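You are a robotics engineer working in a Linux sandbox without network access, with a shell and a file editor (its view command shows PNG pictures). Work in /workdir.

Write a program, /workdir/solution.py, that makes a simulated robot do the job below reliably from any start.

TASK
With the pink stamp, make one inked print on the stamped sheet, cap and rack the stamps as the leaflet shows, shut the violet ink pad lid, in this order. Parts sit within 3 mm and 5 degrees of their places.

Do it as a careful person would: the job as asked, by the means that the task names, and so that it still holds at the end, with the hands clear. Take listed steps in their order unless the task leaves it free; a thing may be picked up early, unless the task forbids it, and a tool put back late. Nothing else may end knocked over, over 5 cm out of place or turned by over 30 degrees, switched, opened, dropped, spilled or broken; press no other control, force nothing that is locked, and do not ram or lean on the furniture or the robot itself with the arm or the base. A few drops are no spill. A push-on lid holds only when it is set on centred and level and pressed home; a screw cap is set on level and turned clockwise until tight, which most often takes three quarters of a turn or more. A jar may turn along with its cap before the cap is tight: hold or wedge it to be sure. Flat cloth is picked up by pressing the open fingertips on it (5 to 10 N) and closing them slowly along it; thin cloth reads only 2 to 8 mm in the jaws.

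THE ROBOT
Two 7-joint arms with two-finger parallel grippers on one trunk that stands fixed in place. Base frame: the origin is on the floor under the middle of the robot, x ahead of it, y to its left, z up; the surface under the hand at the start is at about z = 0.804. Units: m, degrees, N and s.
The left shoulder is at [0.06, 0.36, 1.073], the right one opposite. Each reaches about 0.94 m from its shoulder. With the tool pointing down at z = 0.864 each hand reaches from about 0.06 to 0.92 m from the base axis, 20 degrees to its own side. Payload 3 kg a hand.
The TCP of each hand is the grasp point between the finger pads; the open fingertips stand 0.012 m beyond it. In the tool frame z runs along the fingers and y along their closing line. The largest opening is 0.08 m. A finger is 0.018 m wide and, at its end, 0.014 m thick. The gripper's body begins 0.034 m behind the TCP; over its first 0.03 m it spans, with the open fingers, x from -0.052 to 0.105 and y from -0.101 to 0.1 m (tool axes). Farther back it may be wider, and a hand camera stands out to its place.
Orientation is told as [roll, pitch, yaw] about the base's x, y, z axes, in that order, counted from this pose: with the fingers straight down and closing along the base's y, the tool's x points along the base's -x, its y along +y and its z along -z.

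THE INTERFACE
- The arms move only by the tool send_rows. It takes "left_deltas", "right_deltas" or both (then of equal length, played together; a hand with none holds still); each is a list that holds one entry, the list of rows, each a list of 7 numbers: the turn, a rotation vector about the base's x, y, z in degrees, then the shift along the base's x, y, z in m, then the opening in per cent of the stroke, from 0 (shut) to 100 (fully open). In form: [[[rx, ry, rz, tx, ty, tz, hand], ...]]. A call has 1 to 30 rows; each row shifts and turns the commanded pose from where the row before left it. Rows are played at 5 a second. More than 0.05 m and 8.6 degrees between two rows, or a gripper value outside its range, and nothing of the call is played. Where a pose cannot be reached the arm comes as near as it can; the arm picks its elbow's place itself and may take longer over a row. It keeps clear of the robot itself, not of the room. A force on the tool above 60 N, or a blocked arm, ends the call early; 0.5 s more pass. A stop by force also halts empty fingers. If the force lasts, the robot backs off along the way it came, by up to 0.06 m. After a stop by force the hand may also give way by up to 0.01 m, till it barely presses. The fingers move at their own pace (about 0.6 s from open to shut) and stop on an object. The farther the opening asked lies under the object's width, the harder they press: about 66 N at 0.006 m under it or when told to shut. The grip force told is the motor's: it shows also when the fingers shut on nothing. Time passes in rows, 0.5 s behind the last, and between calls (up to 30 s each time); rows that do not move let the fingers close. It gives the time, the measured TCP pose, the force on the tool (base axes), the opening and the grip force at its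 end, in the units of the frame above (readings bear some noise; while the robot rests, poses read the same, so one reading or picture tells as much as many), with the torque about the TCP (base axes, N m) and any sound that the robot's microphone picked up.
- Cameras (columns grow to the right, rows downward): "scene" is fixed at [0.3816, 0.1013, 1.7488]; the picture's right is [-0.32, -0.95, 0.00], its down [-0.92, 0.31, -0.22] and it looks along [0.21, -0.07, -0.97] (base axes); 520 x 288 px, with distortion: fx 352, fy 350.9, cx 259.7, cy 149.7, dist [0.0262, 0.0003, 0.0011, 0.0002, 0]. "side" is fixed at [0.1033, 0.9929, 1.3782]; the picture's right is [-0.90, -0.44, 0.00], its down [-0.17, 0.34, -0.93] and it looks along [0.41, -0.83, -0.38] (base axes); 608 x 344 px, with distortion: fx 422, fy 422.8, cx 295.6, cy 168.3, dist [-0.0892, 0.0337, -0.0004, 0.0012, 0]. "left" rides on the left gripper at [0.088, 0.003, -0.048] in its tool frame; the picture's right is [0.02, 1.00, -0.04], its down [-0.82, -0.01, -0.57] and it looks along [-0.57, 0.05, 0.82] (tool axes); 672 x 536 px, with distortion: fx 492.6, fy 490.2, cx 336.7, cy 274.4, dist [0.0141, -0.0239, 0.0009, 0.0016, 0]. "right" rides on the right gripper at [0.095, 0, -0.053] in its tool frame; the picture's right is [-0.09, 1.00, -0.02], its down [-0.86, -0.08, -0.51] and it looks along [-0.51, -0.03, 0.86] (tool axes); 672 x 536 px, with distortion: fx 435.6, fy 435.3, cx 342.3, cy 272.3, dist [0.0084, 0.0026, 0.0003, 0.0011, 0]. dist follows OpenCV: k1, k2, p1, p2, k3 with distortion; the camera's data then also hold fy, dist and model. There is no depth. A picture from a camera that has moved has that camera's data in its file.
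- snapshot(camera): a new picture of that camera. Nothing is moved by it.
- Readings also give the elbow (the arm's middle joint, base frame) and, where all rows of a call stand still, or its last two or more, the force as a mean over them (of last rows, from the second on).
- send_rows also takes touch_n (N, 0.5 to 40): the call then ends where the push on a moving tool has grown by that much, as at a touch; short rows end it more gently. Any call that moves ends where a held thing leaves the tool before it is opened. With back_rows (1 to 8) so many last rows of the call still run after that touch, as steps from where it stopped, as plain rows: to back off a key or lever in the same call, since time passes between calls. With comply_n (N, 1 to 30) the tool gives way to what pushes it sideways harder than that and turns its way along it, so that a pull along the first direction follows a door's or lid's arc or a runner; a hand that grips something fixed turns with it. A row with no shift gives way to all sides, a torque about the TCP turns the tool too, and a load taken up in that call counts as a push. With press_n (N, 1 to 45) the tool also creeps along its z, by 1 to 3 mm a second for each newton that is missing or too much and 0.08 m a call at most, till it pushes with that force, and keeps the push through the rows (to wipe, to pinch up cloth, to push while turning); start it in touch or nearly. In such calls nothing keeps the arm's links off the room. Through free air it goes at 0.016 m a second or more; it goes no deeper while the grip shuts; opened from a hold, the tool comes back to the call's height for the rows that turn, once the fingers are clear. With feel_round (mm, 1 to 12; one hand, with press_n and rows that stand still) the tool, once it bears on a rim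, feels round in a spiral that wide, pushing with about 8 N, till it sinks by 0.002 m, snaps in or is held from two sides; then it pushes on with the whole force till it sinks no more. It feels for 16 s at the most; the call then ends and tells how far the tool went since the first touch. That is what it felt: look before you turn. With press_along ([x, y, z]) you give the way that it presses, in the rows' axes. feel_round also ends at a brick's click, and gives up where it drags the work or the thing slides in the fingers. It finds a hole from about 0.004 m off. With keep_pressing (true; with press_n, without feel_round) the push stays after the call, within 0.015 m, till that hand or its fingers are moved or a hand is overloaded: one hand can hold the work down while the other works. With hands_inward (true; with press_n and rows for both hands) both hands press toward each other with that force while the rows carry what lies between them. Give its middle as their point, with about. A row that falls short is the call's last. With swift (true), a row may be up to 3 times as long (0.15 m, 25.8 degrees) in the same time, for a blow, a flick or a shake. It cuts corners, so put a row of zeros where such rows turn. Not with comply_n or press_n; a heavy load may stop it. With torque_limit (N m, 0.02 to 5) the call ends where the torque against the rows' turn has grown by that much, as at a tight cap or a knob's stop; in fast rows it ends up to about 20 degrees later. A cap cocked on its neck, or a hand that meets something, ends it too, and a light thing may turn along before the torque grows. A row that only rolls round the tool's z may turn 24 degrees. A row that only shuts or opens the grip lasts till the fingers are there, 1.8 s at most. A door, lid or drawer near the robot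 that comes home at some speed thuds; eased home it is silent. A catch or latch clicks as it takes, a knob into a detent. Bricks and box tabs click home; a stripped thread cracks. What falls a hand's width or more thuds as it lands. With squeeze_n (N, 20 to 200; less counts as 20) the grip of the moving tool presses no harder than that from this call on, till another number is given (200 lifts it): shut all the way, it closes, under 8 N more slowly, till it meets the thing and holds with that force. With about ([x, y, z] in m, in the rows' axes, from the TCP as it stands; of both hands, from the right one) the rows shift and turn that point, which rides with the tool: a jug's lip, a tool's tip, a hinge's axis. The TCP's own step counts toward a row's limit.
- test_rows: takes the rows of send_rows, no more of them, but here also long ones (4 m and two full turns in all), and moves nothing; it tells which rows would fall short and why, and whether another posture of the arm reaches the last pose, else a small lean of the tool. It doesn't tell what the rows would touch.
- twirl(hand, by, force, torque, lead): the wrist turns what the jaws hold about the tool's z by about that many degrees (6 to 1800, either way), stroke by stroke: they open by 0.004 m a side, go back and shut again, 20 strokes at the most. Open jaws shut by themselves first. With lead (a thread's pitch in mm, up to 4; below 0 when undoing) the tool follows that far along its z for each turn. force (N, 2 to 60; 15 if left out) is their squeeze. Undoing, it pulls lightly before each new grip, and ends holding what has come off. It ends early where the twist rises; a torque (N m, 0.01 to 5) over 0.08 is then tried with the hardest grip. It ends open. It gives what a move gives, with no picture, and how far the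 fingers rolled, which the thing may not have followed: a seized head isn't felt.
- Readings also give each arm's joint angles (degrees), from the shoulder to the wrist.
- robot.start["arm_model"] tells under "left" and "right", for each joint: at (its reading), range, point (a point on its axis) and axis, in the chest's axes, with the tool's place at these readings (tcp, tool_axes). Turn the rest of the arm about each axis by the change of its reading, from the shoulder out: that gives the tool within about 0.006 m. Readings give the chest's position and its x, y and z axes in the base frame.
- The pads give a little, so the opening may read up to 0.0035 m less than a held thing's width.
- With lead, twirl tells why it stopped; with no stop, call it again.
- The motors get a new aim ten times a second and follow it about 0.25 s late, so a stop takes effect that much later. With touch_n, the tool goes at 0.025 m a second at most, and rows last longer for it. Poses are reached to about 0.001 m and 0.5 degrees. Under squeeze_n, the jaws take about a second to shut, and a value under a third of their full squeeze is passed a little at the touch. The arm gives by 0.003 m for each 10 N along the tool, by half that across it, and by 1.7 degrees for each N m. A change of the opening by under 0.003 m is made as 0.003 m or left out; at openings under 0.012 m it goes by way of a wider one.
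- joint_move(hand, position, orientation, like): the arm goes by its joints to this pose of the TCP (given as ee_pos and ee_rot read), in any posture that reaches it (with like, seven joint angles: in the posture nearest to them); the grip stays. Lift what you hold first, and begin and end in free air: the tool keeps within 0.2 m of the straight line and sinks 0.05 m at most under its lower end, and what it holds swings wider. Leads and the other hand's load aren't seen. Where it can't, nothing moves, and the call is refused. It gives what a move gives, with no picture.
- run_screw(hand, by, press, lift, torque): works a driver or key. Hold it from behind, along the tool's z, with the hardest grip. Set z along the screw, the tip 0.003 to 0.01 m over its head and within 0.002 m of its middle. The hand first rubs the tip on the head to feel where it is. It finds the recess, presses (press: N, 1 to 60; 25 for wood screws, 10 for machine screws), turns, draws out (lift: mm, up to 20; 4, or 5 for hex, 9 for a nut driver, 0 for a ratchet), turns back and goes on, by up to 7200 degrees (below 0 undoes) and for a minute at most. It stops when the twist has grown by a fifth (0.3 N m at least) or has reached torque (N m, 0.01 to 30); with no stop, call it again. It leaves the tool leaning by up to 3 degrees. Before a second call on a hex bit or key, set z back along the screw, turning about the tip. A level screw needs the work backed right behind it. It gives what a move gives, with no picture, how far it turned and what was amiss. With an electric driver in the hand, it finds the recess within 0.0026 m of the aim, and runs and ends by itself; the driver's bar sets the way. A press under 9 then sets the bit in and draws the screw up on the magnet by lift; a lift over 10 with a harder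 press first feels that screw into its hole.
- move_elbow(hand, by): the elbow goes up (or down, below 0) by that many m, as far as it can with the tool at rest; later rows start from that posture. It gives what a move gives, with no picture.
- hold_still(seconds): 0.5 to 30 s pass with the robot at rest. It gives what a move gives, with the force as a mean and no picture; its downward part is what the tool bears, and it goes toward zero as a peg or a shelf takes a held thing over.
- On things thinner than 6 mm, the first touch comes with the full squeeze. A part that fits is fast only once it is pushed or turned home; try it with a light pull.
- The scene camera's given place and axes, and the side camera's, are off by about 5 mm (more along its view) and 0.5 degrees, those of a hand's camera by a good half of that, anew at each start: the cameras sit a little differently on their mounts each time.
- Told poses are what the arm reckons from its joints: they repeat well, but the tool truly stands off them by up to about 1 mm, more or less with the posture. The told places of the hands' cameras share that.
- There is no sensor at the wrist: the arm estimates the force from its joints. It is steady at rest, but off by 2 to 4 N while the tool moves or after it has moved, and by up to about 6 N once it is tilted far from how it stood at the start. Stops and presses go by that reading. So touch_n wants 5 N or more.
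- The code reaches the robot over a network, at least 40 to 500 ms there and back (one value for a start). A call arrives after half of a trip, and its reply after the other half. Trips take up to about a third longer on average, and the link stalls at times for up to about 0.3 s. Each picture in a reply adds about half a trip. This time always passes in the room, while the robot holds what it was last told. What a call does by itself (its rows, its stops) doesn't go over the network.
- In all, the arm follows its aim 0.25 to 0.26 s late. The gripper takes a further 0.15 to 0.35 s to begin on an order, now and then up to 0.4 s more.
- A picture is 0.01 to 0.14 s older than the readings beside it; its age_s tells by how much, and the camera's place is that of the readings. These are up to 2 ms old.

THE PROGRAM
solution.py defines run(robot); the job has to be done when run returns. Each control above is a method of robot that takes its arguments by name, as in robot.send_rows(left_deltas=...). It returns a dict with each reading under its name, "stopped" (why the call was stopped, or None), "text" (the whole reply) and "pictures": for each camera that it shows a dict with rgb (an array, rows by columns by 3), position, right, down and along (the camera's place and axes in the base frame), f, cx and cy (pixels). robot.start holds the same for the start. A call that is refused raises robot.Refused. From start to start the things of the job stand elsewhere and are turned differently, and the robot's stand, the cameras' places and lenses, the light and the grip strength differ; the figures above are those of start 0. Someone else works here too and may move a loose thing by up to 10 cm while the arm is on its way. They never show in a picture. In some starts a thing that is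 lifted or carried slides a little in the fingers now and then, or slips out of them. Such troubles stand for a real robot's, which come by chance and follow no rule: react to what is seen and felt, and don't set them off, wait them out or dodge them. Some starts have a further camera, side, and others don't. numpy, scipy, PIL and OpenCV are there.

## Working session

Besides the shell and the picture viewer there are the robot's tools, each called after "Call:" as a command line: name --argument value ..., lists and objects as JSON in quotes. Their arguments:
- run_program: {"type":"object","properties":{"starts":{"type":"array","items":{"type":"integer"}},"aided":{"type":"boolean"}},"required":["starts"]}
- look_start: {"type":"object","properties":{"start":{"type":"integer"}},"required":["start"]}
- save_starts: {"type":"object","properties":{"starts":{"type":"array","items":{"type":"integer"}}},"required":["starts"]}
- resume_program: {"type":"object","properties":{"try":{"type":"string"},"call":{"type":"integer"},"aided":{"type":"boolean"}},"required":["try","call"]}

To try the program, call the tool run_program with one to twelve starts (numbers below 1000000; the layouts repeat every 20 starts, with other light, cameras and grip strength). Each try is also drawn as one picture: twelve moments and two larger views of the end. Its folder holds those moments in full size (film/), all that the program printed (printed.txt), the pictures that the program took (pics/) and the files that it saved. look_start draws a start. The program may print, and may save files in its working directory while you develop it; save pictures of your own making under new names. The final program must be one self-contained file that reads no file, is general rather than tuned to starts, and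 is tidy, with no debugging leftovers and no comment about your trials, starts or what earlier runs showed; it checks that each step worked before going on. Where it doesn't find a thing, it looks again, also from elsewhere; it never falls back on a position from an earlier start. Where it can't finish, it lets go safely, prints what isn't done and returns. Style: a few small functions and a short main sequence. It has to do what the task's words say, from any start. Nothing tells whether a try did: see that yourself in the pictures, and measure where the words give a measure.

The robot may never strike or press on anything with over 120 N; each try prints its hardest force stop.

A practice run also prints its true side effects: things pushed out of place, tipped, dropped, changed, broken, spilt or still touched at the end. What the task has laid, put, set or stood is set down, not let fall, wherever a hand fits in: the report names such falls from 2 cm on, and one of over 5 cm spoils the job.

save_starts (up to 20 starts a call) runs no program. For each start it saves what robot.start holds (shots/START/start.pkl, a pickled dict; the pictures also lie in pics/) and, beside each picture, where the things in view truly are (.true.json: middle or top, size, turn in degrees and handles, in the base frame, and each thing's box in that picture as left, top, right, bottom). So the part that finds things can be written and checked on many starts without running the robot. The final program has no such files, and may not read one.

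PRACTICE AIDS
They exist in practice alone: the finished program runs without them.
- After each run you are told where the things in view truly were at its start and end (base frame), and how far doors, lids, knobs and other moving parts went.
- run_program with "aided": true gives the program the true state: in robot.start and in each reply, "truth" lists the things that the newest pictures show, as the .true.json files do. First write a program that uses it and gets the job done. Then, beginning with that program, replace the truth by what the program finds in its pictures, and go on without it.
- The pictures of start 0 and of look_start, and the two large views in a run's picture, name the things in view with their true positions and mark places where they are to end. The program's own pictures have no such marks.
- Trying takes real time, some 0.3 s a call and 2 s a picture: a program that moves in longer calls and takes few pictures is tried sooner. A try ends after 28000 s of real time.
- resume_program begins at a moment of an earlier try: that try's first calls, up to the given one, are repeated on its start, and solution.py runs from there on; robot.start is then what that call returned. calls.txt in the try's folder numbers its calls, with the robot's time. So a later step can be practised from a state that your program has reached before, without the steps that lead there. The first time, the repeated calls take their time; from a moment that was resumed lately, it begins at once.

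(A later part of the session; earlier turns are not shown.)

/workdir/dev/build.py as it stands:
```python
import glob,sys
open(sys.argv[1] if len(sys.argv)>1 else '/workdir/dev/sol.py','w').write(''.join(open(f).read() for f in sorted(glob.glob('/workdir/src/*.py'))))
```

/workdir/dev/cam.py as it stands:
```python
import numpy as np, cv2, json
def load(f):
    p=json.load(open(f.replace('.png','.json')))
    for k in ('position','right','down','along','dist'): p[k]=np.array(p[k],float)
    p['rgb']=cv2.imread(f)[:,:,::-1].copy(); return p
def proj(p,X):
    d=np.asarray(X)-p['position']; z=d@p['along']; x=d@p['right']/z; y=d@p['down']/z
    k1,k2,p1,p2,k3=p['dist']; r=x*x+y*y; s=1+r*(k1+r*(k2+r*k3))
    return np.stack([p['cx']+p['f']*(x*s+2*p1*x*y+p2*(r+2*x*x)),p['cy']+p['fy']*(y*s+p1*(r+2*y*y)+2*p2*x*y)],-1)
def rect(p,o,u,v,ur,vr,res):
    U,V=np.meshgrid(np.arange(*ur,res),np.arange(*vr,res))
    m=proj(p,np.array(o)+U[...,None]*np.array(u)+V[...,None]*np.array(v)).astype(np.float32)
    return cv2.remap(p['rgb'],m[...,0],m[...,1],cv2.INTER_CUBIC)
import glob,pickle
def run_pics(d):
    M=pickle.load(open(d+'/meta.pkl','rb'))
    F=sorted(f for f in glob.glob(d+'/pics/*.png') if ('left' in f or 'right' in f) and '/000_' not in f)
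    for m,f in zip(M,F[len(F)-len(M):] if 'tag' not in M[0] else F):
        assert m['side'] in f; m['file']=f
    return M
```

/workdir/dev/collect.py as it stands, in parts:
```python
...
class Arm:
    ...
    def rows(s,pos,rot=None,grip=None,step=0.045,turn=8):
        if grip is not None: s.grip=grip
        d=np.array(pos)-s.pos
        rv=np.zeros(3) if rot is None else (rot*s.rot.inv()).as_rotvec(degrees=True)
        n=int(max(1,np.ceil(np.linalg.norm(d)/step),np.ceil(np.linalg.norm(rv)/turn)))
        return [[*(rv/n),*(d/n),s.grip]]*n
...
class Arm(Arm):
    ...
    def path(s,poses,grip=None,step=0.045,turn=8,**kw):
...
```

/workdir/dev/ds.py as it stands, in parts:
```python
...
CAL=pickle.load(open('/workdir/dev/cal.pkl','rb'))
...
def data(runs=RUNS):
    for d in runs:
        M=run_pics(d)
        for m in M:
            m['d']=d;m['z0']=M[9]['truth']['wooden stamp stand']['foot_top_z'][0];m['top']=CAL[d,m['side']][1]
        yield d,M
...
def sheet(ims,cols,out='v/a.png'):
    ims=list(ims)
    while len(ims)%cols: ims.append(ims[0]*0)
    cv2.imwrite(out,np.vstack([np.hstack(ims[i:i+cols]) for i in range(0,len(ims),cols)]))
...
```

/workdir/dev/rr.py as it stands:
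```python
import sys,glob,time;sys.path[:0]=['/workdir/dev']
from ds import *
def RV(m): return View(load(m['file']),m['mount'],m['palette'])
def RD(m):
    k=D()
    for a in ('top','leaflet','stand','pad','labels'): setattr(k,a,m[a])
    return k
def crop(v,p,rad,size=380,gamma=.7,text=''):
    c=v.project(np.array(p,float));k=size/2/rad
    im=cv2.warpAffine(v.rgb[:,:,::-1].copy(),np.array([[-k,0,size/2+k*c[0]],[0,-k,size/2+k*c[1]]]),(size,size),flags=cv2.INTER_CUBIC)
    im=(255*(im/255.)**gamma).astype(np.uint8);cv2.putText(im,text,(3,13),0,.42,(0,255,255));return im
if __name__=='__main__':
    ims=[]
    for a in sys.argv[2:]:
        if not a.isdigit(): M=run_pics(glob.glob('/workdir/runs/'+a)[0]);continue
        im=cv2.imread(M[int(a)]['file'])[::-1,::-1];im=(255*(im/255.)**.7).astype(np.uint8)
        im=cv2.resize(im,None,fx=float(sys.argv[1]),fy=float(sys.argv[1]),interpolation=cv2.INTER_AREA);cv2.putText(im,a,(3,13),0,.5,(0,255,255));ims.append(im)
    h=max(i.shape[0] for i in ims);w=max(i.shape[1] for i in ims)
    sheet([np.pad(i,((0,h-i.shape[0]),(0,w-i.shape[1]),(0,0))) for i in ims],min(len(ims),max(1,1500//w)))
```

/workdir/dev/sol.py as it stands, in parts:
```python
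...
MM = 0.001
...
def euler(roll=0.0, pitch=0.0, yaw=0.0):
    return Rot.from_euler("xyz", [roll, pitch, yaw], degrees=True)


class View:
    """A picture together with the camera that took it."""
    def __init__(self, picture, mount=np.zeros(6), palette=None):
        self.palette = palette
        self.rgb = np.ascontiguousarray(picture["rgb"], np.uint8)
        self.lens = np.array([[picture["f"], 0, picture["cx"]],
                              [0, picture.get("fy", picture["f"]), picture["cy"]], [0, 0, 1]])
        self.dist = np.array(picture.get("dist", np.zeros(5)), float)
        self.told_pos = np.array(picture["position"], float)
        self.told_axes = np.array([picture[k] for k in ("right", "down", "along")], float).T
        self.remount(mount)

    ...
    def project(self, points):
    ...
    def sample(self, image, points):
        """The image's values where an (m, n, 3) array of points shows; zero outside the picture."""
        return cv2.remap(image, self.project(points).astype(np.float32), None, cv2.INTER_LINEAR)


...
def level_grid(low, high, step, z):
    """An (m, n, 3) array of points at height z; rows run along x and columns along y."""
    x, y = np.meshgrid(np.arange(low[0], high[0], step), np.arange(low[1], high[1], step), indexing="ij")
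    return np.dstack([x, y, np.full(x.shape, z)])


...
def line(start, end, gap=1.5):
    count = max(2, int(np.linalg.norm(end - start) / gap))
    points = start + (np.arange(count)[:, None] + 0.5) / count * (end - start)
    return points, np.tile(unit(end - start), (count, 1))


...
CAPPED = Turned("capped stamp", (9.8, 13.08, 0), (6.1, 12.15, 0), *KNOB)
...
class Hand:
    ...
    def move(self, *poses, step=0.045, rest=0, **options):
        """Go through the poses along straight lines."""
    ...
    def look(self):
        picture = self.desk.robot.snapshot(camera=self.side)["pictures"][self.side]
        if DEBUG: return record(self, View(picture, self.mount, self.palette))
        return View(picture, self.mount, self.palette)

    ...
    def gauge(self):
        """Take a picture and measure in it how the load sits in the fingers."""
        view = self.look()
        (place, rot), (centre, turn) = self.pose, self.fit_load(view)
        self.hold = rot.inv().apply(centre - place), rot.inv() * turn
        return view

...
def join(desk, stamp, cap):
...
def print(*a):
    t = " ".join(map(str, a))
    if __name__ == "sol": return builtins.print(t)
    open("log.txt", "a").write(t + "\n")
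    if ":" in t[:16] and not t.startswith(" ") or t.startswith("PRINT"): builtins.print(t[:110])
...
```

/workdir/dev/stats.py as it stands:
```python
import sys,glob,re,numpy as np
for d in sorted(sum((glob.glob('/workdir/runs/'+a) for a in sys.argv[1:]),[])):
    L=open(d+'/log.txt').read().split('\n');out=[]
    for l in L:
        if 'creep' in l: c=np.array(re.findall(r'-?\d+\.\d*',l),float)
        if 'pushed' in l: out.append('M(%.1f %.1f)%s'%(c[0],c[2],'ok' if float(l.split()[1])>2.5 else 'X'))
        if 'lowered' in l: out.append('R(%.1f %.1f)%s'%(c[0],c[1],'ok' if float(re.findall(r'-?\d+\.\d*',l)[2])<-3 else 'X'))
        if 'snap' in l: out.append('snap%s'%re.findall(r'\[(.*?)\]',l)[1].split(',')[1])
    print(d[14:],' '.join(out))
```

```bash
cd /workdir; python dev/stats.py '019*'; n=$(grep -n "left hand lost" runs/019_start105/log.txt | cut -d: -f1); sed -n "$((n-14)),$((n+75))p" runs/019_start105/log.txt | cut -c1-190
```

```text
019_start105 M(0.3 0.1)X M(0.2 0.2)ok snap -19.4 R(0.8 0.0)ok M(0.2 0.2)ok snap 17.2 R(0.3 0.2)ok M(-0.2 0.1)ok snap 28.2 R(0.0 -0.2)ok
019_start106 M(0.1 -0.1)X M(0.2 0.1)ok snap -17.6 R(0.2 -0.5)X R(-0.9 -0.3)ok M(-0.3 -0.6)ok snap 16.7 R(-0.3 0.0)ok M(0.2 -0.1)X M(-0.5 -0.3)ok snap 17.1 R(-0.0 0.1)ok
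019_start107 M(0.0 -0.3)X M(-0.1 0.1)X M(0.3 0.0)X M(0.0 0.1)X M(-0.4 0.1)ok snap -10.2 R(-0.2 0.0)ok M(-0.2 0.1)ok snap -10.7 R(-0.1 0.0)ok M(0.2 -0.2)X snap 1.0 M(0.3 0.7)ok R(-0.2 0.2)ok
019_start108 M(0.2 -0.2)ok snap -18.2 R(-0.7 -0.0)ok M(-0.6 -0.4)X M(-0.4 0.1)ok snap 18.1 R(-0.4 0.1)ok M(-0.3 0.0)ok snap 18.1 R(-0.0 -0.0)ok
019_start109 snap 1.1 M(-0.4 0.1)ok R(-0.6 -0.3)ok M(0.0 0.1)X snap 0.9 M(-0.2 -0.2)ok R(-0.0 -0.5)ok snap 0.2 M(0.2 0.3)ok R(0.6 -0.8)ok
019_start110 snap -3.2 M(-0.3 0.1)ok R(-0.3 0.3)ok M(0.3 0.4)ok snap -10.9 R(-0.7 -0.1)ok snap -1.1 M(-0.1 -0.1)ok R(-0.0 1.0)ok
   gap [ -1.47 -20.57   0.4 ]
     creep [-0.04  7.07 -0.3 ]
     creep [0.46 4.07 0.7 ]
     creep [-0.03  1.27 -0.5 ]
     creep [-0.43  4.57  0.44]
     creep [ 0.06  1.07 -0.6 ]
     creep [0.07 4.07 0.14]
     creep [-0.54  1.87  0.2 ]
     creep [0.77 3.67 0.2 ]
     creep [-0.24  1.27  0.1 ]
      t 446.3 left [0.4683, 0.0254, 0.96] 0.016 [-1.4, 4.7, -1.9] ['stopped in row 16 (left hand): the force on the tool changed by as much as was asked; the ']
   pushed 5.5 [-2.3, 0.2, 0.6]
      t 451.7 left [0.4708, 0.0138, 0.9588] 0.016 [0.5, 28.2, -2.7] ['heard: snap']
      t 465.4 left [0.4683, 0.1639, 0.9607] 0.0 [-0.3, 1.6, 0.5] ['heard: thud', 'stopped in row 14 (left hand): the held thing left the tool; the commanded pose is now the']
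rack_stamp: the left hand lost what it held
      look 58 left t 476.0
      stand 58 [0.7407 0.0915 0.8229] s 0.67 
      racked [-1.6  0.1 -0.7] 3.3 58 [0.7512 0.0436 0.8309] s 0.18 
      look 59 left t 479.2
   seed cream capped stamp False [0.27, 0.24, 0.17, 0.14, 0.11, 0.09]
   seed cream capped stamp True [0.3, 0.28, 0.28, 0.28, 0.27, 0.25]
      look 60 right t 490.4
   seed cream capped stamp False [0.21, 0.19, 0.13, 0.12, 0.05, 0.03]
   seed cream capped stamp True [0.39, 0.35, 0.29, 0.28, 0.28, 0.25]
      look 61 left t 499.9
   seed cream capped stamp False [0.28, 0.2, 0.16]
   seed cream capped stamp True [0.31, 0.31, 0.3]
      look 62 right t 507.0
   seed cream capped stamp False [0.2, 0.15, 0.14, 0.13, 0.11, 0.1]
   seed cream capped stamp True [0.38, 0.34, 0.29, 0.26, 0.22, 0.17]
      look 63 left t 516.4
   seed cream capped stamp False [0.19, 0.16, 0.14, 0.07]
   seed cream capped stamp True [0.67, 0.29, 0.26, 0.25]
      found 63 [ 0.3652 -0.0743  0.8129] s 0.67 
      look 64 right t 525.0
   seed cream capped stamp False [0.21, 0.16, 0.15, 0.14, 0.11, 0.08]
   seed cream capped stamp True [0.6, 0.28, 0.26, 0.25, 0.23, 0.17]
      found 64 [ 0.3655 -0.0745  0.8123] s 0.60 
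stand_up right cream capped stamp [ 0.3591 -0.0601  0.8113] [-0.41  0.91 -0.06] -66 0
      look 65 right t 535.4
      near 65 [ 0.3662 -0.075   0.8117] s 0.71 
      look 66 right t 541.3
      load 66 [ 0.367  -0.0752  0.889 ] s 0.52 [16.8  0.1 -6.6] [-57.3   0.1] o16.0
      t 543.5 right [0.3989, -0.0258, 0.9081] 0.0 [-0.5, -0.9, 0.8] ['stopped in row 6 (right hand): the held thing left the tool; the commanded pose is now the']
rack_stamp: the right hand lost what it held
      look 67 left t 554.3
      stand 67 [0.7404 0.0919 0.8237] s 0.67 
      racked [-2.7 -0.4 -0.5] 5.2 67 [0.7498 0.0435 0.8319] s 0.19 
      look 68 left t 557.7
   seed cream capped stamp False [0.2, 0.13]
   seed cream capped stamp True [0.31, 0.3]
      look 69 right t 565.7
   seed cream capped stamp False [0.2, 0.15, 0.14, 0.12, 0.1, 0.08]
   seed cream capped stamp True [0.34, 0.34, 0.29, 0.26, 0.25, 0.24]
      look 70 left t 575.3
   seed cream capped stamp False [0.83, 0.2, 0.17, 0.15, 0.11, 0.1]
      look 71 left t 578.5
   seed cream capped stamp False [0.76, 0.11, 0.08, 0.06, 0.04]
pick left cream capped stamp [0.3188 0.0984 0.8177] [  0.   0. -23.]
      look 72 left t 583.2
      near 72 [0.3188 0.0984 0.8176] s 0.73 
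      look 73 left t 588.9
      load 73 [0.3206 0.0984 0.8785] s 0.58 [  1.    0.1 -20.9] [2.5 1.3] o15.7
      look 74 left t 593.9
      load 74 [0.7517 0.0434 0.8806] s 0.62 [  0.    0.2 -20.3] [0.2 1.1] o15.7
      stand 74 [0.7404 0.0916 0.8231] s 0.68 
      look 75 left t 595.5
      load 75 [0.7516 0.0436 0.8501] s 0.65 [ -0.9   0.4 -19.8] [-0.4  1. ] o15.7
      stand 75 [0.7402 0.0919 0.824 ] s 0.58 
      look 76 left t 597.1
      load 76 [0.7517 0.0438 0.8482] s 0.65 [ -0.8   0.2 -19.8] [-0.4  0.9] o15.7
      stand 76 [0.74   0.0916 0.8242] s 0.57 
     creep [0.64 0.02 7.01]
     creep [-0.16 -0.48  4.31]
     creep [ 0.04 -0.18  1.61]
      t 604.4 left [0.753, 0.0426, 0.8525] 0.0157 [-0.8, 1.5, 0.5] ['stopped in row 16 (left hand): the force on the tool changed by as much as was asked; the ']
   lowered [ 0.14 -0.18 -8.59]
      look 77 left t 610.2
      stand 77 [0.74   0.0918 0.8243] s 0.62 
      racked [-0.5 -0.3  0. ] 0.1 77 [0.7517 0.0436 0.8331] s 0.72 
      look 78 right t 619.0
      look 79 right t 622.2
   felt [[-1.45, -0.02, 0.14], [-1.36, 0.02, 0.16]]
   pad 0.64 0.0886000394821167 0.06299999356269836
   lid [(np.int64(54), np.float64(0.32797719396762876)), (np.int64(163), np.float64(0.6101489140036291))]
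      lid 78 [ 0.7716 -0.1109  0.8097] s 0.70 
      lid 79 [ 0.7716 -0.1109  0.8097] s 0.70 
lid: 163.5 [ 0.7716 -0.1109  0.8097]
      look 80 right t 638.7
      look 81 right t 641.8
```

View /workdir/runs/019_start105/film.png

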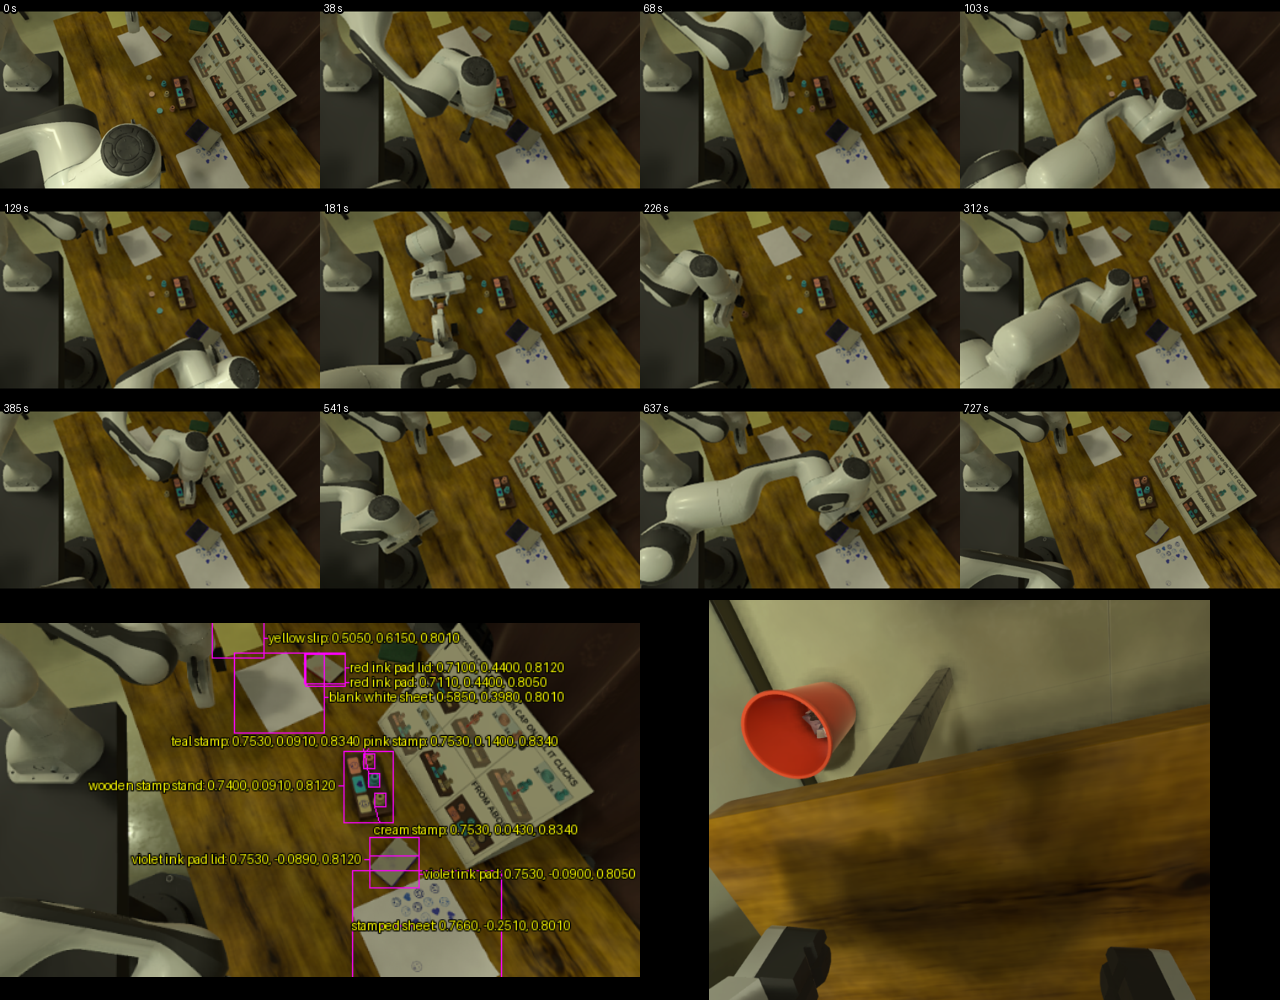

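```bash
cd /workdir && cat > dev/holds.py <<'EOF'
import sys,glob,re
for d in sorted(sum((glob.glob('/workdir/runs/'+a) for a in sys.argv[1:]),[])):
    print(d[14:]);cur={};rows=[]
    for l in open(d+'/log.txt'):
        w=l.split()
        if not w: continue
        if w[0] in('pick','stand_up'): cur[w[1]]=[' '.join(w[1:4])[:17]];rows.append(cur[w[1]])
        if w[0]=='look': side,t=w[2],float(w[4]);fresh=True
        elif w[0]=='load' and fresh:
            fresh=False;g=re.findall(r'\[(.*?)\]',l);p=g[1].split();a=g[2].split()
            cur[side].append('%d:%.0f,%.1f/%.0f/%s'%(t,float(p[0]),-float(p[2]),float(a[0]),w[-1][1:]))
    for r in rows:
        if not r[0].endswith('cap'): print('  ',' '.join(r[:2]+r[2:-1][::2]+r[-1:]))
EOF
python dev/holds.py '019*'
```

```text
019_start105
   right pink stamp 91:1,19.5/1/16.0 93:1,19.5/0/16.0 112:1,20.1/2/16.0 157:1,19.9/1/16.0 207:1,23.1/-2/16.0
   left pink capped 238:2,21.3/2/15.2 241:2,21.2/2/15.2 244:1,20.5/-0/15.2
   left teal stamp left teal stamp
   left teal stamp 295:0,18.8/0/15.7 324:2,19.2/0/15.6 364:0,19.5/-0/15.6 366:1,20.0/-0/15.6
   left cream stamp 400:1,19.8/0/16.0 432:1,20.5/1/16.0
   right cream cappe 541:17,6.6/-57/16.0 541:17,6.6/-57/16.0
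   left cream capped 588:1,20.9/2/15.7 593:0,20.3/0/15.7 597:-1,19.8/-0/15.7
019_start106
   right pink stamp 103:1,20.1/-0/16.4 106:1,20.3/-1/16.4 126:1,20.9/0/16.4 182:2,20.1/0/16.4 242:1,21.0/-0/16.4
   left pink capped 280:0,20.9/0/16.0 284:0,20.9/-0/16.0 289:-0,20.5/-0/16.0 306:-0,21.1/0/16.0 308:-0,20.5/-0/16.0
   left teal stamp left teal stamp
   left teal stamp 371:1,20.6/-0/16.4 406:2,20.9/1/16.4 457:1,20.4/-0/16.0 459:1,21.1/-0/16.0
   left cream stamp 493:0,20.1/4/16.0 531:1,20.1/3/16.0 597:1,21.6/2/16.0 601:0,21.1/2/16.0
019_start107
   right pink stamp 92:-1,18.5/8/16.2 95:-0,19.5/9/16.2 112:0,20.0/12/16.2 160:-1,18.7/13/16.2 186:-1,19.1/13/16.2 211:-1,18.9/13/16.2 256:-2,20.0/12/16.2 258:-2,19.9/12/16.2
   right teal stamp 286:1,17.8/1/16.0 320:2,18.0/-0/16.0 361:2,20.7/2/16.0 362:2,20.5/3/16.0
   right cream stamp 393:2,20.4/4/16.0 425:1,19.0/-0/15.8 476:1,21.1/4/15.8 480:0,20.2/1/15.8
019_start108
   right pink stamp 104:-4,18.5/14/15.9 107:-4,18.4/13/15.9 126:-3,19.1/16/15.9 179:-2,19.0/16/15.9 221:-4,20.2/17/15.9 224:-4,20.1/17/15.9
   left teal stamp 271:0,19.1/1/15.7 303:1,19.1/0/15.7 371:1,20.3/0/15.7 375:-0,19.9/-0/15.7
   left cream stamp 415:0,19.2/0/15.7 454:1,18.7/-1/15.7 503:0,20.3/-0/15.7 506:1,20.1/-0/15.7
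019_start109
   right pink stamp 90:0,18.7/6/16.3 92:1,18.5/6/16.3 108:2,20.0/10/16.3 154:1,19.4/13/16.3 193:1,20.3/13/16.3 195:0,20.2/12/16.3
   right teal stamp 228:1,17.8/0/16.3 259:3,20.4/3/15.9 311:4,21.3/4/15.9 314:3,21.0/3/15.9
   right cream stamp 349:1,18.7/0/16.3 381:3,20.8/3/16.3 421:3,21.7/3/16.3 423:3,22.1/3/16.3
019_start110
   right pink stamp 98:-2,19.8/12/16.1 100:-1,20.4/13/16.1 119:-2,20.5/14/16.1 173:-3,19.0/14/16.1 212:-3,20.6/16/16.1 214:-3,21.3/16/16.1
   right teal stamp 250:-0,20.2/13/16.1 285:-1,19.3/10/16.1 328:-0,21.4/13/16.1 330:-1,21.5/12/16.1
   right cream stamp right cream stamp
   right cream stamp 386:-1,19.6/11/16.1 417:-2,18.6/9/16.1 451:-1,20.7/12/16.1 453:-2,20.8/12/16.1
```

```bash
cd /workdir && python - <<'EOF'
import sys;sys.path[:0]=['dev']
from rr import *
M=run_pics('runs/019_start105')
ims=[]
for i,s in ((56,'left'),(57,'left'),(66,'right'),(73,'left')):
    m=M[i];ims.append(crop(RV(m),m['read'][s+'_ee_pos'],130,370,text='%d %s'%(i,m['side'])))
sheet(ims,4)
EOF
grep -n "45[0-9]\.[0-9] s\|46[0-9]\.[0-9] s\|54[0-9]\.[0-9] s" runs/019_start105/calls.txt | cut -c1-120
```

```text
283:283 451.7 s send_rows
284:284 453.1 s send_rows
285:285 454.1 s send_rows
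286:286 455.7 s send_rows
287:287 461.3 s send_rows
288:288 462.1 s send_rows
289:289 465.4 s send_rows
290:290 466.8 s send_rows
291:291 467.6 s send_rows
292:292 469.0 s send_rows
293:293 469.8 s send_rows
321:321 541.3 s send_rows
322:322 541.4 s snapshot
323:323 543.5 s send_rows
324:324 544.9 s send_rows
325:325 545.7 s send_rows
326:326 547.1 s send_rows
327:327 547.9 s send_rows
```

View /workdir/v/a.png

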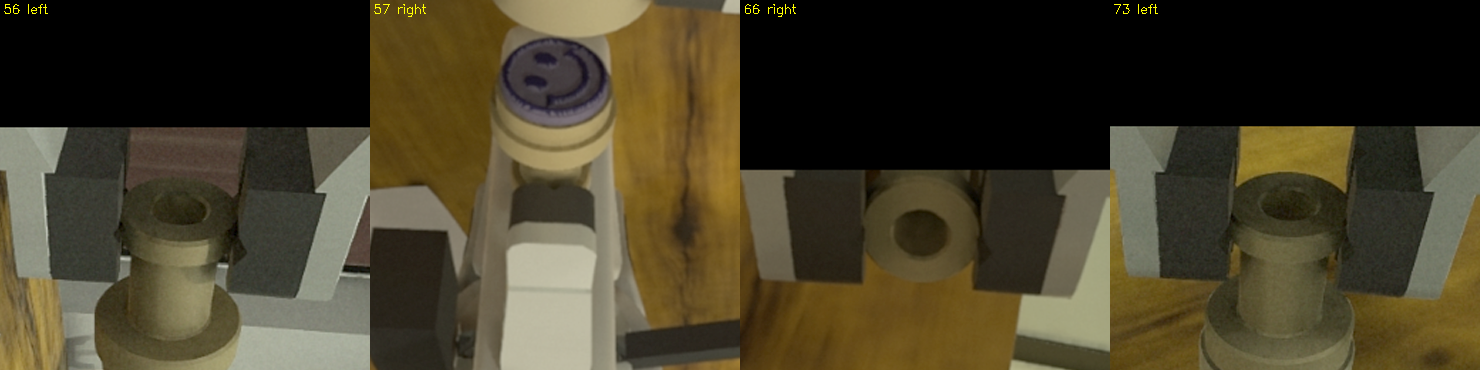

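```bash
cd /workdir && cat > /tmp/c.py <<'EOF'
left.opening_asked = 0
left.load, left.hold = (CAPPED, "cream"), (np.array([1,0,-21.5])*MM, euler())
left.gauge(); right.look()
place = left.aim[0] + 0.07 * Y
for p in ((place, left.aim[1]), (place + 0.04 * Y, euler(-70)), (place + 0.06 * Y, euler(-35)), (place + 0.08 * Y, euler())):
    left.move(p); left.gauge()
EOF
python dev/resume.py 019_start105 57 /tmp/c.py
```

```text
call 270 432.6 s snapshot
```

Call:
resume_program --try "runs/019_start105" --call 288

```text
start 105: the program ran to its end; ended at 471 s after 13 calls; force stops 0; side effects: stamp cream is still touched; picture: runs/020_start105/film.png
truly, at the start (base frame, m): pink stamp middle [0.674, 0.023, 0.816], turned -56.0 degrees; stamped sheet middle [0.766, -0.251, 0.801], its own corners [[0.646, -0.169, 0.803], [0.689, -0.378, 0.8], [0.889, -0.334, 0.804], [0.841, -0.124, 0.8]], 100% lying open; wooden stamp stand middle [0.74, 0.091, 0.812], turned -90.0 degrees; teal stamp middle [0.662, 0.15, 0.816], turned 96.0 degrees; cream stamp middle [0.664, 0.096, 0.816], turned 96.0 degrees; pink stamp cap middle [0.6, 0.113, 0.805], turned -76.0 degrees; teal stamp cap middle [0.619, 0.028, 0.805], turned -74.0 degrees; cream stamp cap middle [0.602, 0.2, 0.805], turned -89.0 degrees; violet ink pad lid middle [0.79, -0.134, 0.817], turned to 158.9 degrees (shut 0.0, open 178.0); blank white sheet middle [0.585, 0.398, 0.801], its own corners [[0.484, 0.477, 0.803], [0.545, 0.276, 0.804], [0.687, 0.319, 0.8], [0.625, 0.52, 0.8]], 100% lying open; red ink pad lid middle [0.71, 0.44, 0.812], turned to -0.0 degrees (shut 0.0, open 178.0); red ink pad middle [0.711, 0.44, 0.805], turned -52.0 degrees; violet ink pad middle [0.753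, -0.087, 0.805], turned -143.0 degrees
truly, at the end (base frame, m): pink stamp middle [0.753, 0.14, 0.834], turned -62.0 degrees; stamped sheet middle [0.766, -0.251, 0.801], its own corners [[0.646, -0.169, 0.803], [0.689, -0.378, 0.8], [0.889, -0.334, 0.804], [0.841, -0.124, 0.8]], 100% lying open; wooden stamp stand middle [0.74, 0.091, 0.812], turned -90.0 degrees; teal stamp middle [0.753, 0.091, 0.834], turned 95.0 degrees; cream stamp middle [0.469, 0.169, 0.942], turned 105.0 degrees; pink stamp cap middle [0.753, 0.14, 0.82], turned -15.0 degrees; teal stamp cap middle [0.753, 0.091, 0.82], turned 171.0 degrees; cream stamp cap middle [0.469, 0.169, 0.928], turned -158.0 degrees; violet ink pad lid middle [0.79, -0.134, 0.817], turned to 159.2 degrees (shut 0.0, open 178.0); blank white sheet middle [0.585, 0.398, 0.801], its own corners [[0.484, 0.477, 0.803], [0.545, 0.276, 0.804], [0.687, 0.319, 0.8], [0.625, 0.52, 0.8]], 100% lying open; violet ink pad middle [0.754, -0.087, 0.805], turned -143.0 degrees; red ink pad lid middle [0.71, 0.44, 0.812], turned to -0.0 degrees (shut 0.0, open 178.0); red ink pad middle [0.711, 0.44, 0.805], turned -52.0 degrees
truly, parts that move: violet ink pad lid turns from 0 (shut) to 178 (open) degrees: 158.9 at the start, 158.9 to 159.2 on the way, 159.2 at the end; red ink pad lid turns from 0 (shut) to 178 (open) degrees: -0 at the start, -0 to -0 on the way, -0 at the end
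```

```bash
cd /workdir && cat runs/020_start105/log.txt | cut -c1-200
```

```text
      look 0 left t 463.2
      load 0 [ 0.4703 -0.0044  0.9599] s 0.68 [  2.2   0.5 -22.4] [ 2.1 -0.1] o16.0
      look 1 right t 463.2
      look 2 left t 465.1
      load 2 [0.4704 0.0663 0.9598] s 0.66 [  2.3   1.  -21.9] [0.9 0.1] o16.0
      look 3 left t 466.6
      load 3 [0.4705 0.1069 0.9526] s 0.63 [  2.2   0.3 -22.6] [ 2.6 -0.3] o16.0
      look 4 left t 468.5
      load 4 [0.4689 0.1357 0.9426] s 0.63 [  0.4   0.3 -21.2] [-0.2  0.4] o16.0
      look 5 left t 470.5
      load 5 [0.4701 0.169  0.9387] s 0.63 [  1.7   0.6 -22.2] [ 2.6 -0.1] o16.0
```

```bash
cd /workdir && python - <<'EOF'
import sys;sys.path[:0]=['dev']
from rr import *
import pickle
ims=[];rows=[]
for s in range(20):
    st=pickle.load(open(f'shots/{s}/start.pkl','rb'))
    r=[]
    for side in('left','right'):
        v=View(st['pictures'][side]);r+=[int(v.rgb.shape[0]-v.project(np.array(st[side+'_ee_pos']))[1])]
    rows.append((tuple(r),v.rgb.shape[:2]))
    if s in (0,2,5,7,9,13,15,18):
        v=View(st['pictures']['scene'])
        g=level_grid((0.1,-1.0),(1.2,1.0),0.004,0.8)
        im=(255*(v.sample(v.rgb,g)[::-1,::-1,::-1]/255.)**.6).astype(np.uint8).copy()
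        for x in(0.3,0.5,1.0): cv2.line(im,(0,int((1.2-x)/.004)),(500,int((1.2-x)/.004)),(255,255,0))
        for y in(-.65,0,.5): cv2.line(im,(int((1-y)/.004),0),(int((1-y)/.004),275),(255,255,0))
        ims.append(im)
print(rows);sheet(ims[:6],3)
EOF
```

```text
[((15, 18), (536, 672)), ((-26, 61), (536, 672)), ((59, 94), (536, 672)), ((-4, 59), (536, 672)), ((24, 28), (536, 672)), ((68, 87), (536, 672)), ((25, 89), (536, 672)), ((69, 52), (536, 672)), ((33, 74), (536, 672)), ((30, 31), (536, 672)), ((115, -1), (536, 672)), ((-2, 26), (536, 672)), ((-28, 53), (536, 672)), ((45, 47), (536, 672)), ((9, -10), (536, 672)), ((27, 79), (536, 672)), ((-3, 19), (536, 672)), ((59, 32), (536, 672)), ((54, 17), (536, 672)), ((43, 25), (536, 672))]
```

View /workdir/v/a.png

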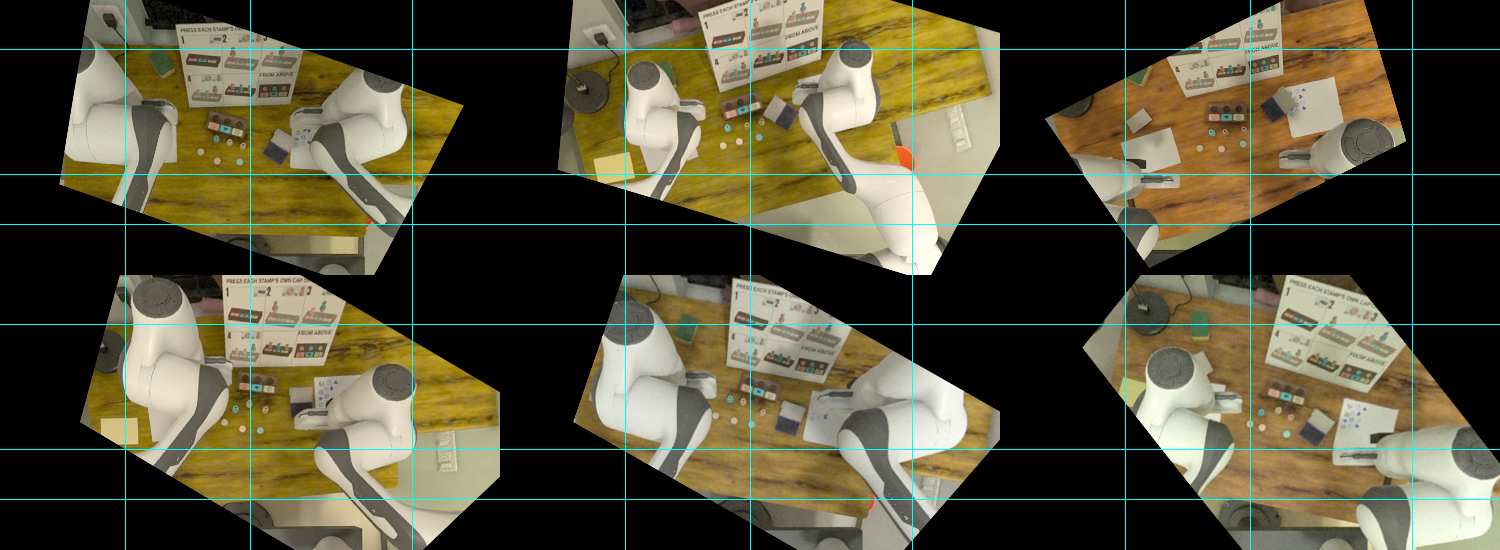

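```bash
cd /workdir && cat dev/ds.py | head -40; python - <<'EOF'
import json,glob,numpy as np
for s in range(20):
    T={}
    for f in glob.glob(f'shots/{s}/pics/*.true.json'):
        j=json.load(open(f))
        for t in (j if isinstance(j,list) else j['things']): T[t['name']]=t
    if s==0: print(list(T))
    l=T.get('desk lamp');st=T.get('wooden stamp stand')
    print(s, l and {k:v for k,v in l.items() if k in('middle','size','turn')}, st and st['middle'][:2])
EOF
```

```text
import sys,glob,time;sys.path[:0]=['/workdir/dev']
from cam import *
from sol import *
import sol
CAL=pickle.load(open('/workdir/dev/cal.pkl','rb'))
RUNS=sorted(glob.glob('runs/00[89]*'))
def data(runs=RUNS):
    for d in runs:
        M=run_pics(d)
        for m in M:
            m['d']=d;m['z0']=M[9]['truth']['wooden stamp stand']['foot_top_z'][0];m['top']=CAL[d,m['side']][1]
        yield d,M
def V(m): return View(load(m['file']),CAL[m['d'],m['side']][0])
def tcp(m,side=None):
    s=side or m['side'];return np.array(m['read'][s+'_ee_pos']),euler(*m['read'][s+'_ee_rot'])
def draw(v,items,size=280,rad=None,text='',gamma=.7):
    P=[v.project(p[0]+p[1].apply(w(v,p)[0])) for w,p in items];A=np.concatenate(P)
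    c=(A.max(0)+A.min(0))/2;rad=rad or (A.max(0)-A.min(0)).max()*.65;k=size/2/rad
    im=cv2.warpAffine(v.rgb[:,:,::-1].copy(),np.array([[k,0,size/2-k*c[0]],[0,k,size/2-k*c[1]]]),(size,size),flags=cv2.INTER_CUBIC)
    im=(255*(im/255.)**gamma).astype(np.uint8)
    for q in (A-c)*k+size/2: cv2.circle(im,(int(q[0]*16),int(q[1]*16)),14,(0,0,255),-1,cv2.LINE_AA,4)
    cv2.putText(im,text,(3,13),0,.42,(0,255,255));return im
def sheet(ims,cols,out='v/a.png'):
    ims=list(ims)
    while len(ims)%cols: ims.append(ims[0]*0)
    cv2.imwrite(out,np.vstack([np.hstack(ims[i:i+cols]) for i in range(0,len(ims),cols)]))
class D: pass
_W={}
def V(m):
    k=m['d'],m['side']
    if k not in _W: _W[k]=palette_of([View(load(x['file'])) for x in run_pics(m['d']) if x['tag']=='survey' and x['side']==m['side']])
    return View(load(m['file']),CAL[k][0],_W[k])
def desk_of(d,M):
    k=D();k.top=(CAL[d,'left'][1]+CAL[d,'right'][1])/2;k.leaflet=CAL[d,'leaf'];t=M[9]['truth']['wooden stamp stand'];k.stand=(np.array(t['centre'])+Z*.012,euler(yaw=t['yaw']));return k
['pink stamp', 'stamped sheet', 'wooden stamp stand', 'teal stamp', 'cream stamp', 'pink stamp cap', 'teal stamp cap', 'cream stamp cap', 'violet ink pad lid', 'violet ink pad', 'blank white sheet', 'stamp stand leaflet', 'red ink pad lid', 'red ink pad']Traceback (most recent call last):
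  File "<stdin>", line 9, in <module>
KeyError: 'middle'
```

```bash
cd /workdir && python - <<'EOF'
import json,glob,numpy as np,sys
sys.path[:0]=['dev']
from ds import *
for d,M in data():
    T={}
    for m in M: T.update(m['truth'])
    s=d.split('start')[1]
    for f in glob.glob(f'shots/{s}/pics/*.true.json'):
        j=json.load(open(f))
        for t in (j if isinstance(j,list) else j['things']): T[t['name']]=t
    l=T.get('desk lamp');st=T.get('wooden stamp stand')
    print(s, l and {k:v for k,v in l.items() if k in('centre','size','yaw')}, st and st['centre'][:2], [k for k in T if not any(w in k for w in('stamp','pad','sheet','lamp','sponge','slip'))])
EOF
```

```text
13 None [0.722, -0.142] ['pink duster']
14 None [0.659, 0.01] ['pink duster']
1 None [0.733, 0.094] []
10 {'centre': [0.709, 0.584, 1.025], 'size': [0.17, 0.374, 0.456], 'yaw': -75.0} [0.783, -0.032] ['pink duster']
12 None [0.724, 0.007] []
18 None [0.719, 0.168] []
19 None [0.781, 0.053] ['pink duster']
2 None [0.762, 0.035] []
3 None [0.7, -0.069] []
4 None [0.733, 0.102] []
5 None [0.74, 0.091] []
6 None [0.75, 0.069] ['pink duster']
```

View /workdir/runs/019_start107/film.png

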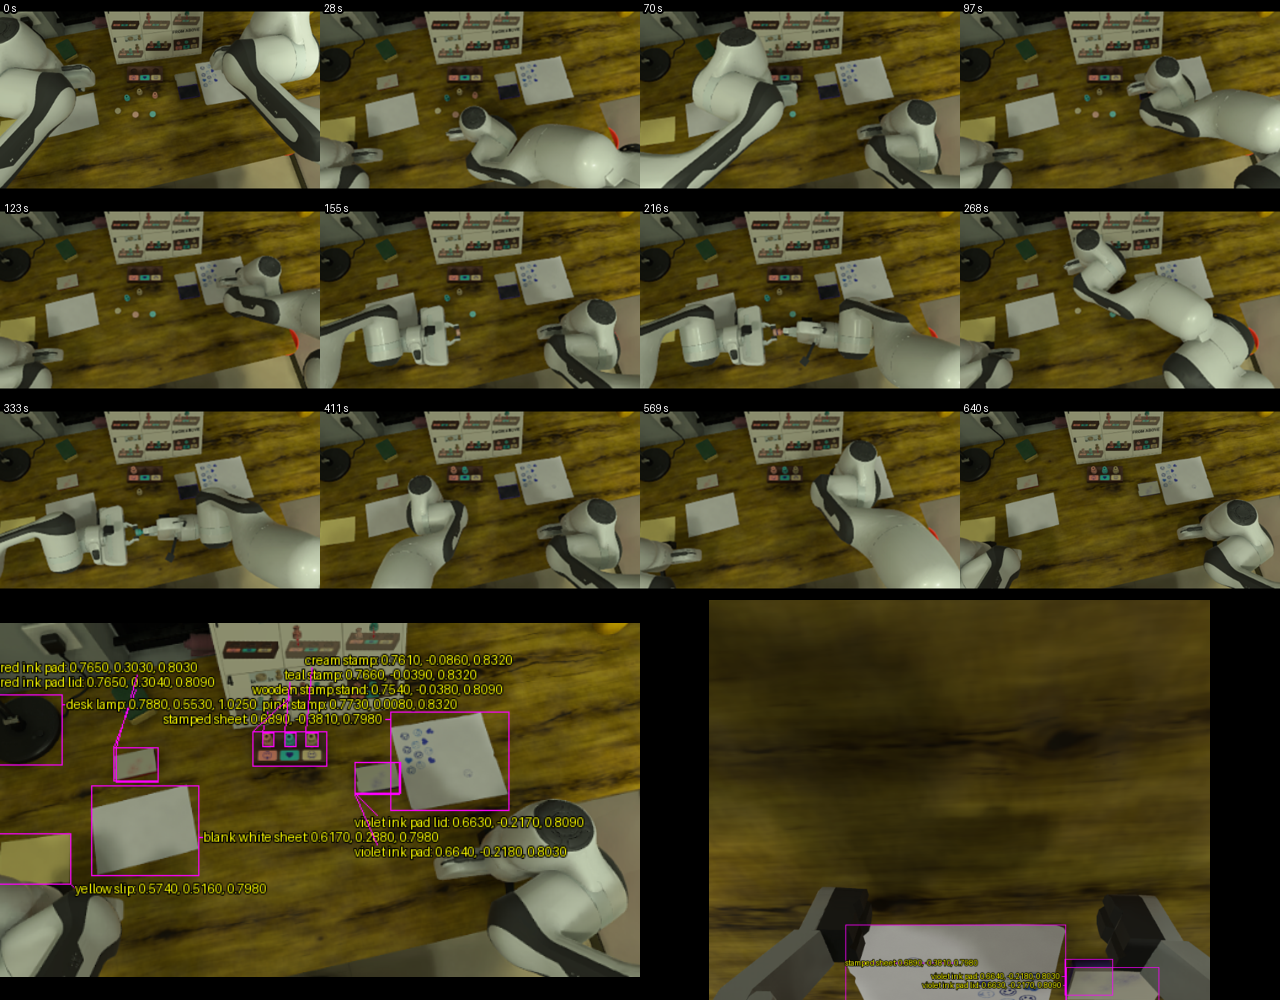

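```bash
cd /workdir && python dev/build.py && python - <<'EOF'
import json,glob,numpy as np,sys,pickle
sys.path[:0]=['dev']
from ds import *
TR={}
for d,M in data():
    T={}
    for m in M: T.update(m['truth'])
    TR[int(d.split('start')[1])]=T,CAL[d,'leaf']
ims=[]
for s in range(20):
    T,leaf=TR.get(s,({},None))
    for f in glob.glob(f'shots/{s}/pics/*.true.json'):
        j=json.load(open(f))
        for t in (j if isinstance(j,list) else j['things']): T[t['name']]=t
    b=T.get('blank white sheet')
    if not b: continue
    c=np.array([v for k,v in b.items() if 'corner' in k][0]);e=c[1]-c[0]
    yaw=np.degrees(np.arctan2(e[1],e[0]))-2.8+90;R=euler(yaw=yaw);o=np.array(b['centre'])
    loc=lambda p:R.inv().apply(np.array(p)-o)[:2].round(2)
    head=o+R.apply([.192-.187+.07,.249,0])
    L=T.get('stamp stand leaflet')
    foot=None
    if leaf: 
        n,dd=leaf;foot=[loc([(dd-n[1]*y-n[2]*o[2])/n[0],y,0])[0] for y in(-.36,0,.36)]
    print(s,'yaw %.0f'%yaw,'head',head[:2].round(2),'stand',loc(T['wooden stamp stand']['centre']),'foot',np.array(foot),'park',loc([.43,.36,0]),loc([.43,-.36,0]),'mid',loc([.47,0,0])[0])
    st=pickle.load(open(f'shots/{s}/start.pkl','rb'))
    if s in(2,7,13):
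        v=View(st['pictures']['scene']);g=level_grid((-.5,-1.2),(.6,.6),0.004,0)@R.as_matrix().T+o
        im=(255*(v.sample(v.rgb,g)[::-1,::-1,::-1]/255.)**.6).astype(np.uint8).copy()
        for x in(-.3,-.2,0): cv2.line(im,(0,int((.6-x)/.004)),(500,int((.6-x)/.004)),(255,255,0))
        ims.append(im)
sheet(ims,3)
EOF
```

```text
0 yaw 179 head [0.54 0.16] stand [-0.08  0.31] foot None park [0.19 0.05] [0.18 0.77] mid 0.15
1 yaw 180 head [0.55 0.19] stand [-0.11  0.35] foot [-0.14 -0.16 -0.18] park [0.19 0.08] [0.19 0.8 ] mid 0.15
2 yaw 195 head [0.6  0.07] stand [-0.07  0.32] foot [-0.17 -0.15 -0.14] park [ 0.16 -0.08] [0.35 0.62] mid 0.22
3 yaw 177 head [0.55 0.01] stand [-0.08  0.32] foot [-0.19 -0.16 -0.13] park [ 0.21 -0.09] [0.18 0.63] mid 0.15
4 yaw 194 head [0.54 0.15] stand [-0.1   0.34] foot [-0.15 -0.16 -0.17] park [0.13 0.02] [0.3  0.72] mid 0.18
5 yaw 194 head [0.57 0.14] stand [-0.07  0.34] foot [-0.16 -0.17 -0.18] park [ 0.16 -0.  ] [0.34 0.7 ] mid 0.21
6 yaw 188 head [0.56 0.09] stand [-0.11  0.3 ] foot [-0.22 -0.18 -0.15] park [ 0.16 -0.04] [0.26 0.67] mid 0.17
7 yaw 185 head [0.56 0.03] stand [-0.11  0.34] foot None park [ 0.18 -0.09] [0.24 0.63] mid 0.17
8 yaw 189 head [0.51 0.14] stand [-0.1   0.31] foot None park [0.13 0.02] [0.23 0.73] mid 0.14
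9 yaw 170 head [0.6  0.09] stand [-0.09  0.36] foot None park [0.29 0.01] [0.17 0.72] mid 0.19
10 yaw 195 head [0.58 0.03] stand [-0.1   0.37] foot [-0.16 -0.17 -0.18] park [ 0.14 -0.1 ] [0.32 0.59] mid 0.19
11 yaw 172 head [0.59 0.09] stand [-0.09  0.36] foot None park [0.27 0.01] [0.17 0.72] mid 0.18
12 yaw 179 head [0.57 0.1 ] stand [-0.08  0.33] foot [-0.16 -0.16 -0.16] park [ 0.22 -0.01] [0.2  0.71] mid 0.17
13 yaw 169 head [ 0.57 -0.02] stand [-0.09  0.34] foot [-0.16 -0.2  -0.23] park [ 0.29 -0.09] [0.15 0.61] mid 0.18
14 yaw 184 head [0.49 0.1 ] stand [-0.08  0.35] foot [-0.18 -0.15 -0.13] park [ 0.12 -0.02] [0.17 0.7 ] mid 0.11
15 yaw 170 head [ 0.54 -0.  ] stand [-0.1   0.32] foot None park [ 0.24 -0.09] [0.12 0.62] mid 0.14
16 yaw 175 head [0.53 0.11] stand [-0.1   0.36] foot None park [0.2  0.01] [0.14 0.72] mid 0.13
17 yaw 170 head [0.58 0.1 ] stand [-0.09  0.32] foot None park [0.27 0.02] [0.14 0.73] mid 0.17
18 yaw 193 head [0.56 0.11] stand [-0.09  0.23] foot [-0.13 -0.15 -0.17] park [ 0.15 -0.02] [0.3  0.68] mid 0.19
19 yaw 167 head [0.64 0.15] stand [-0.09  0.31] foot [-0.14 -0.16 -0.19] park [0.32 0.1 ] [0.16 0.8 ] mid 0.2
```

View /workdir/v/a.png

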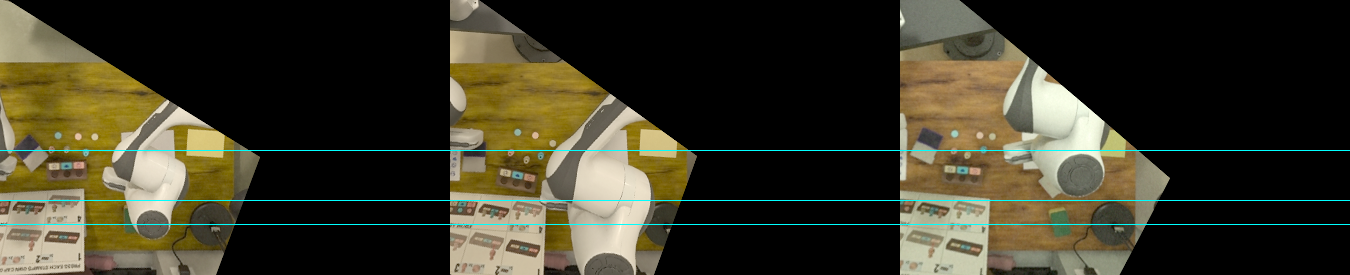

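```bash
cd /workdir && python - <<'EOF'
import json,glob,numpy as np,sys,pickle
sys.path[:0]=['dev']
from ds import *
ims=[]
for s in range(20):
    st=pickle.load(open(f'shots/{s}/start.pkl','rb'))
    if 'side' in st['pictures']:
        p=st['pictures']['side'];im=(255*(cv2.resize(p['rgb'],(500,283))[:,:,::-1]/255.)**.6).astype(np.uint8).copy();cv2.putText(im,'%d %s'%(s,np.round(p['position'],2)),(3,13),0,.5,(0,255,255));ims.append(im)
sheet(ims[:9],3)
EOF
```

```text
(no output)
```

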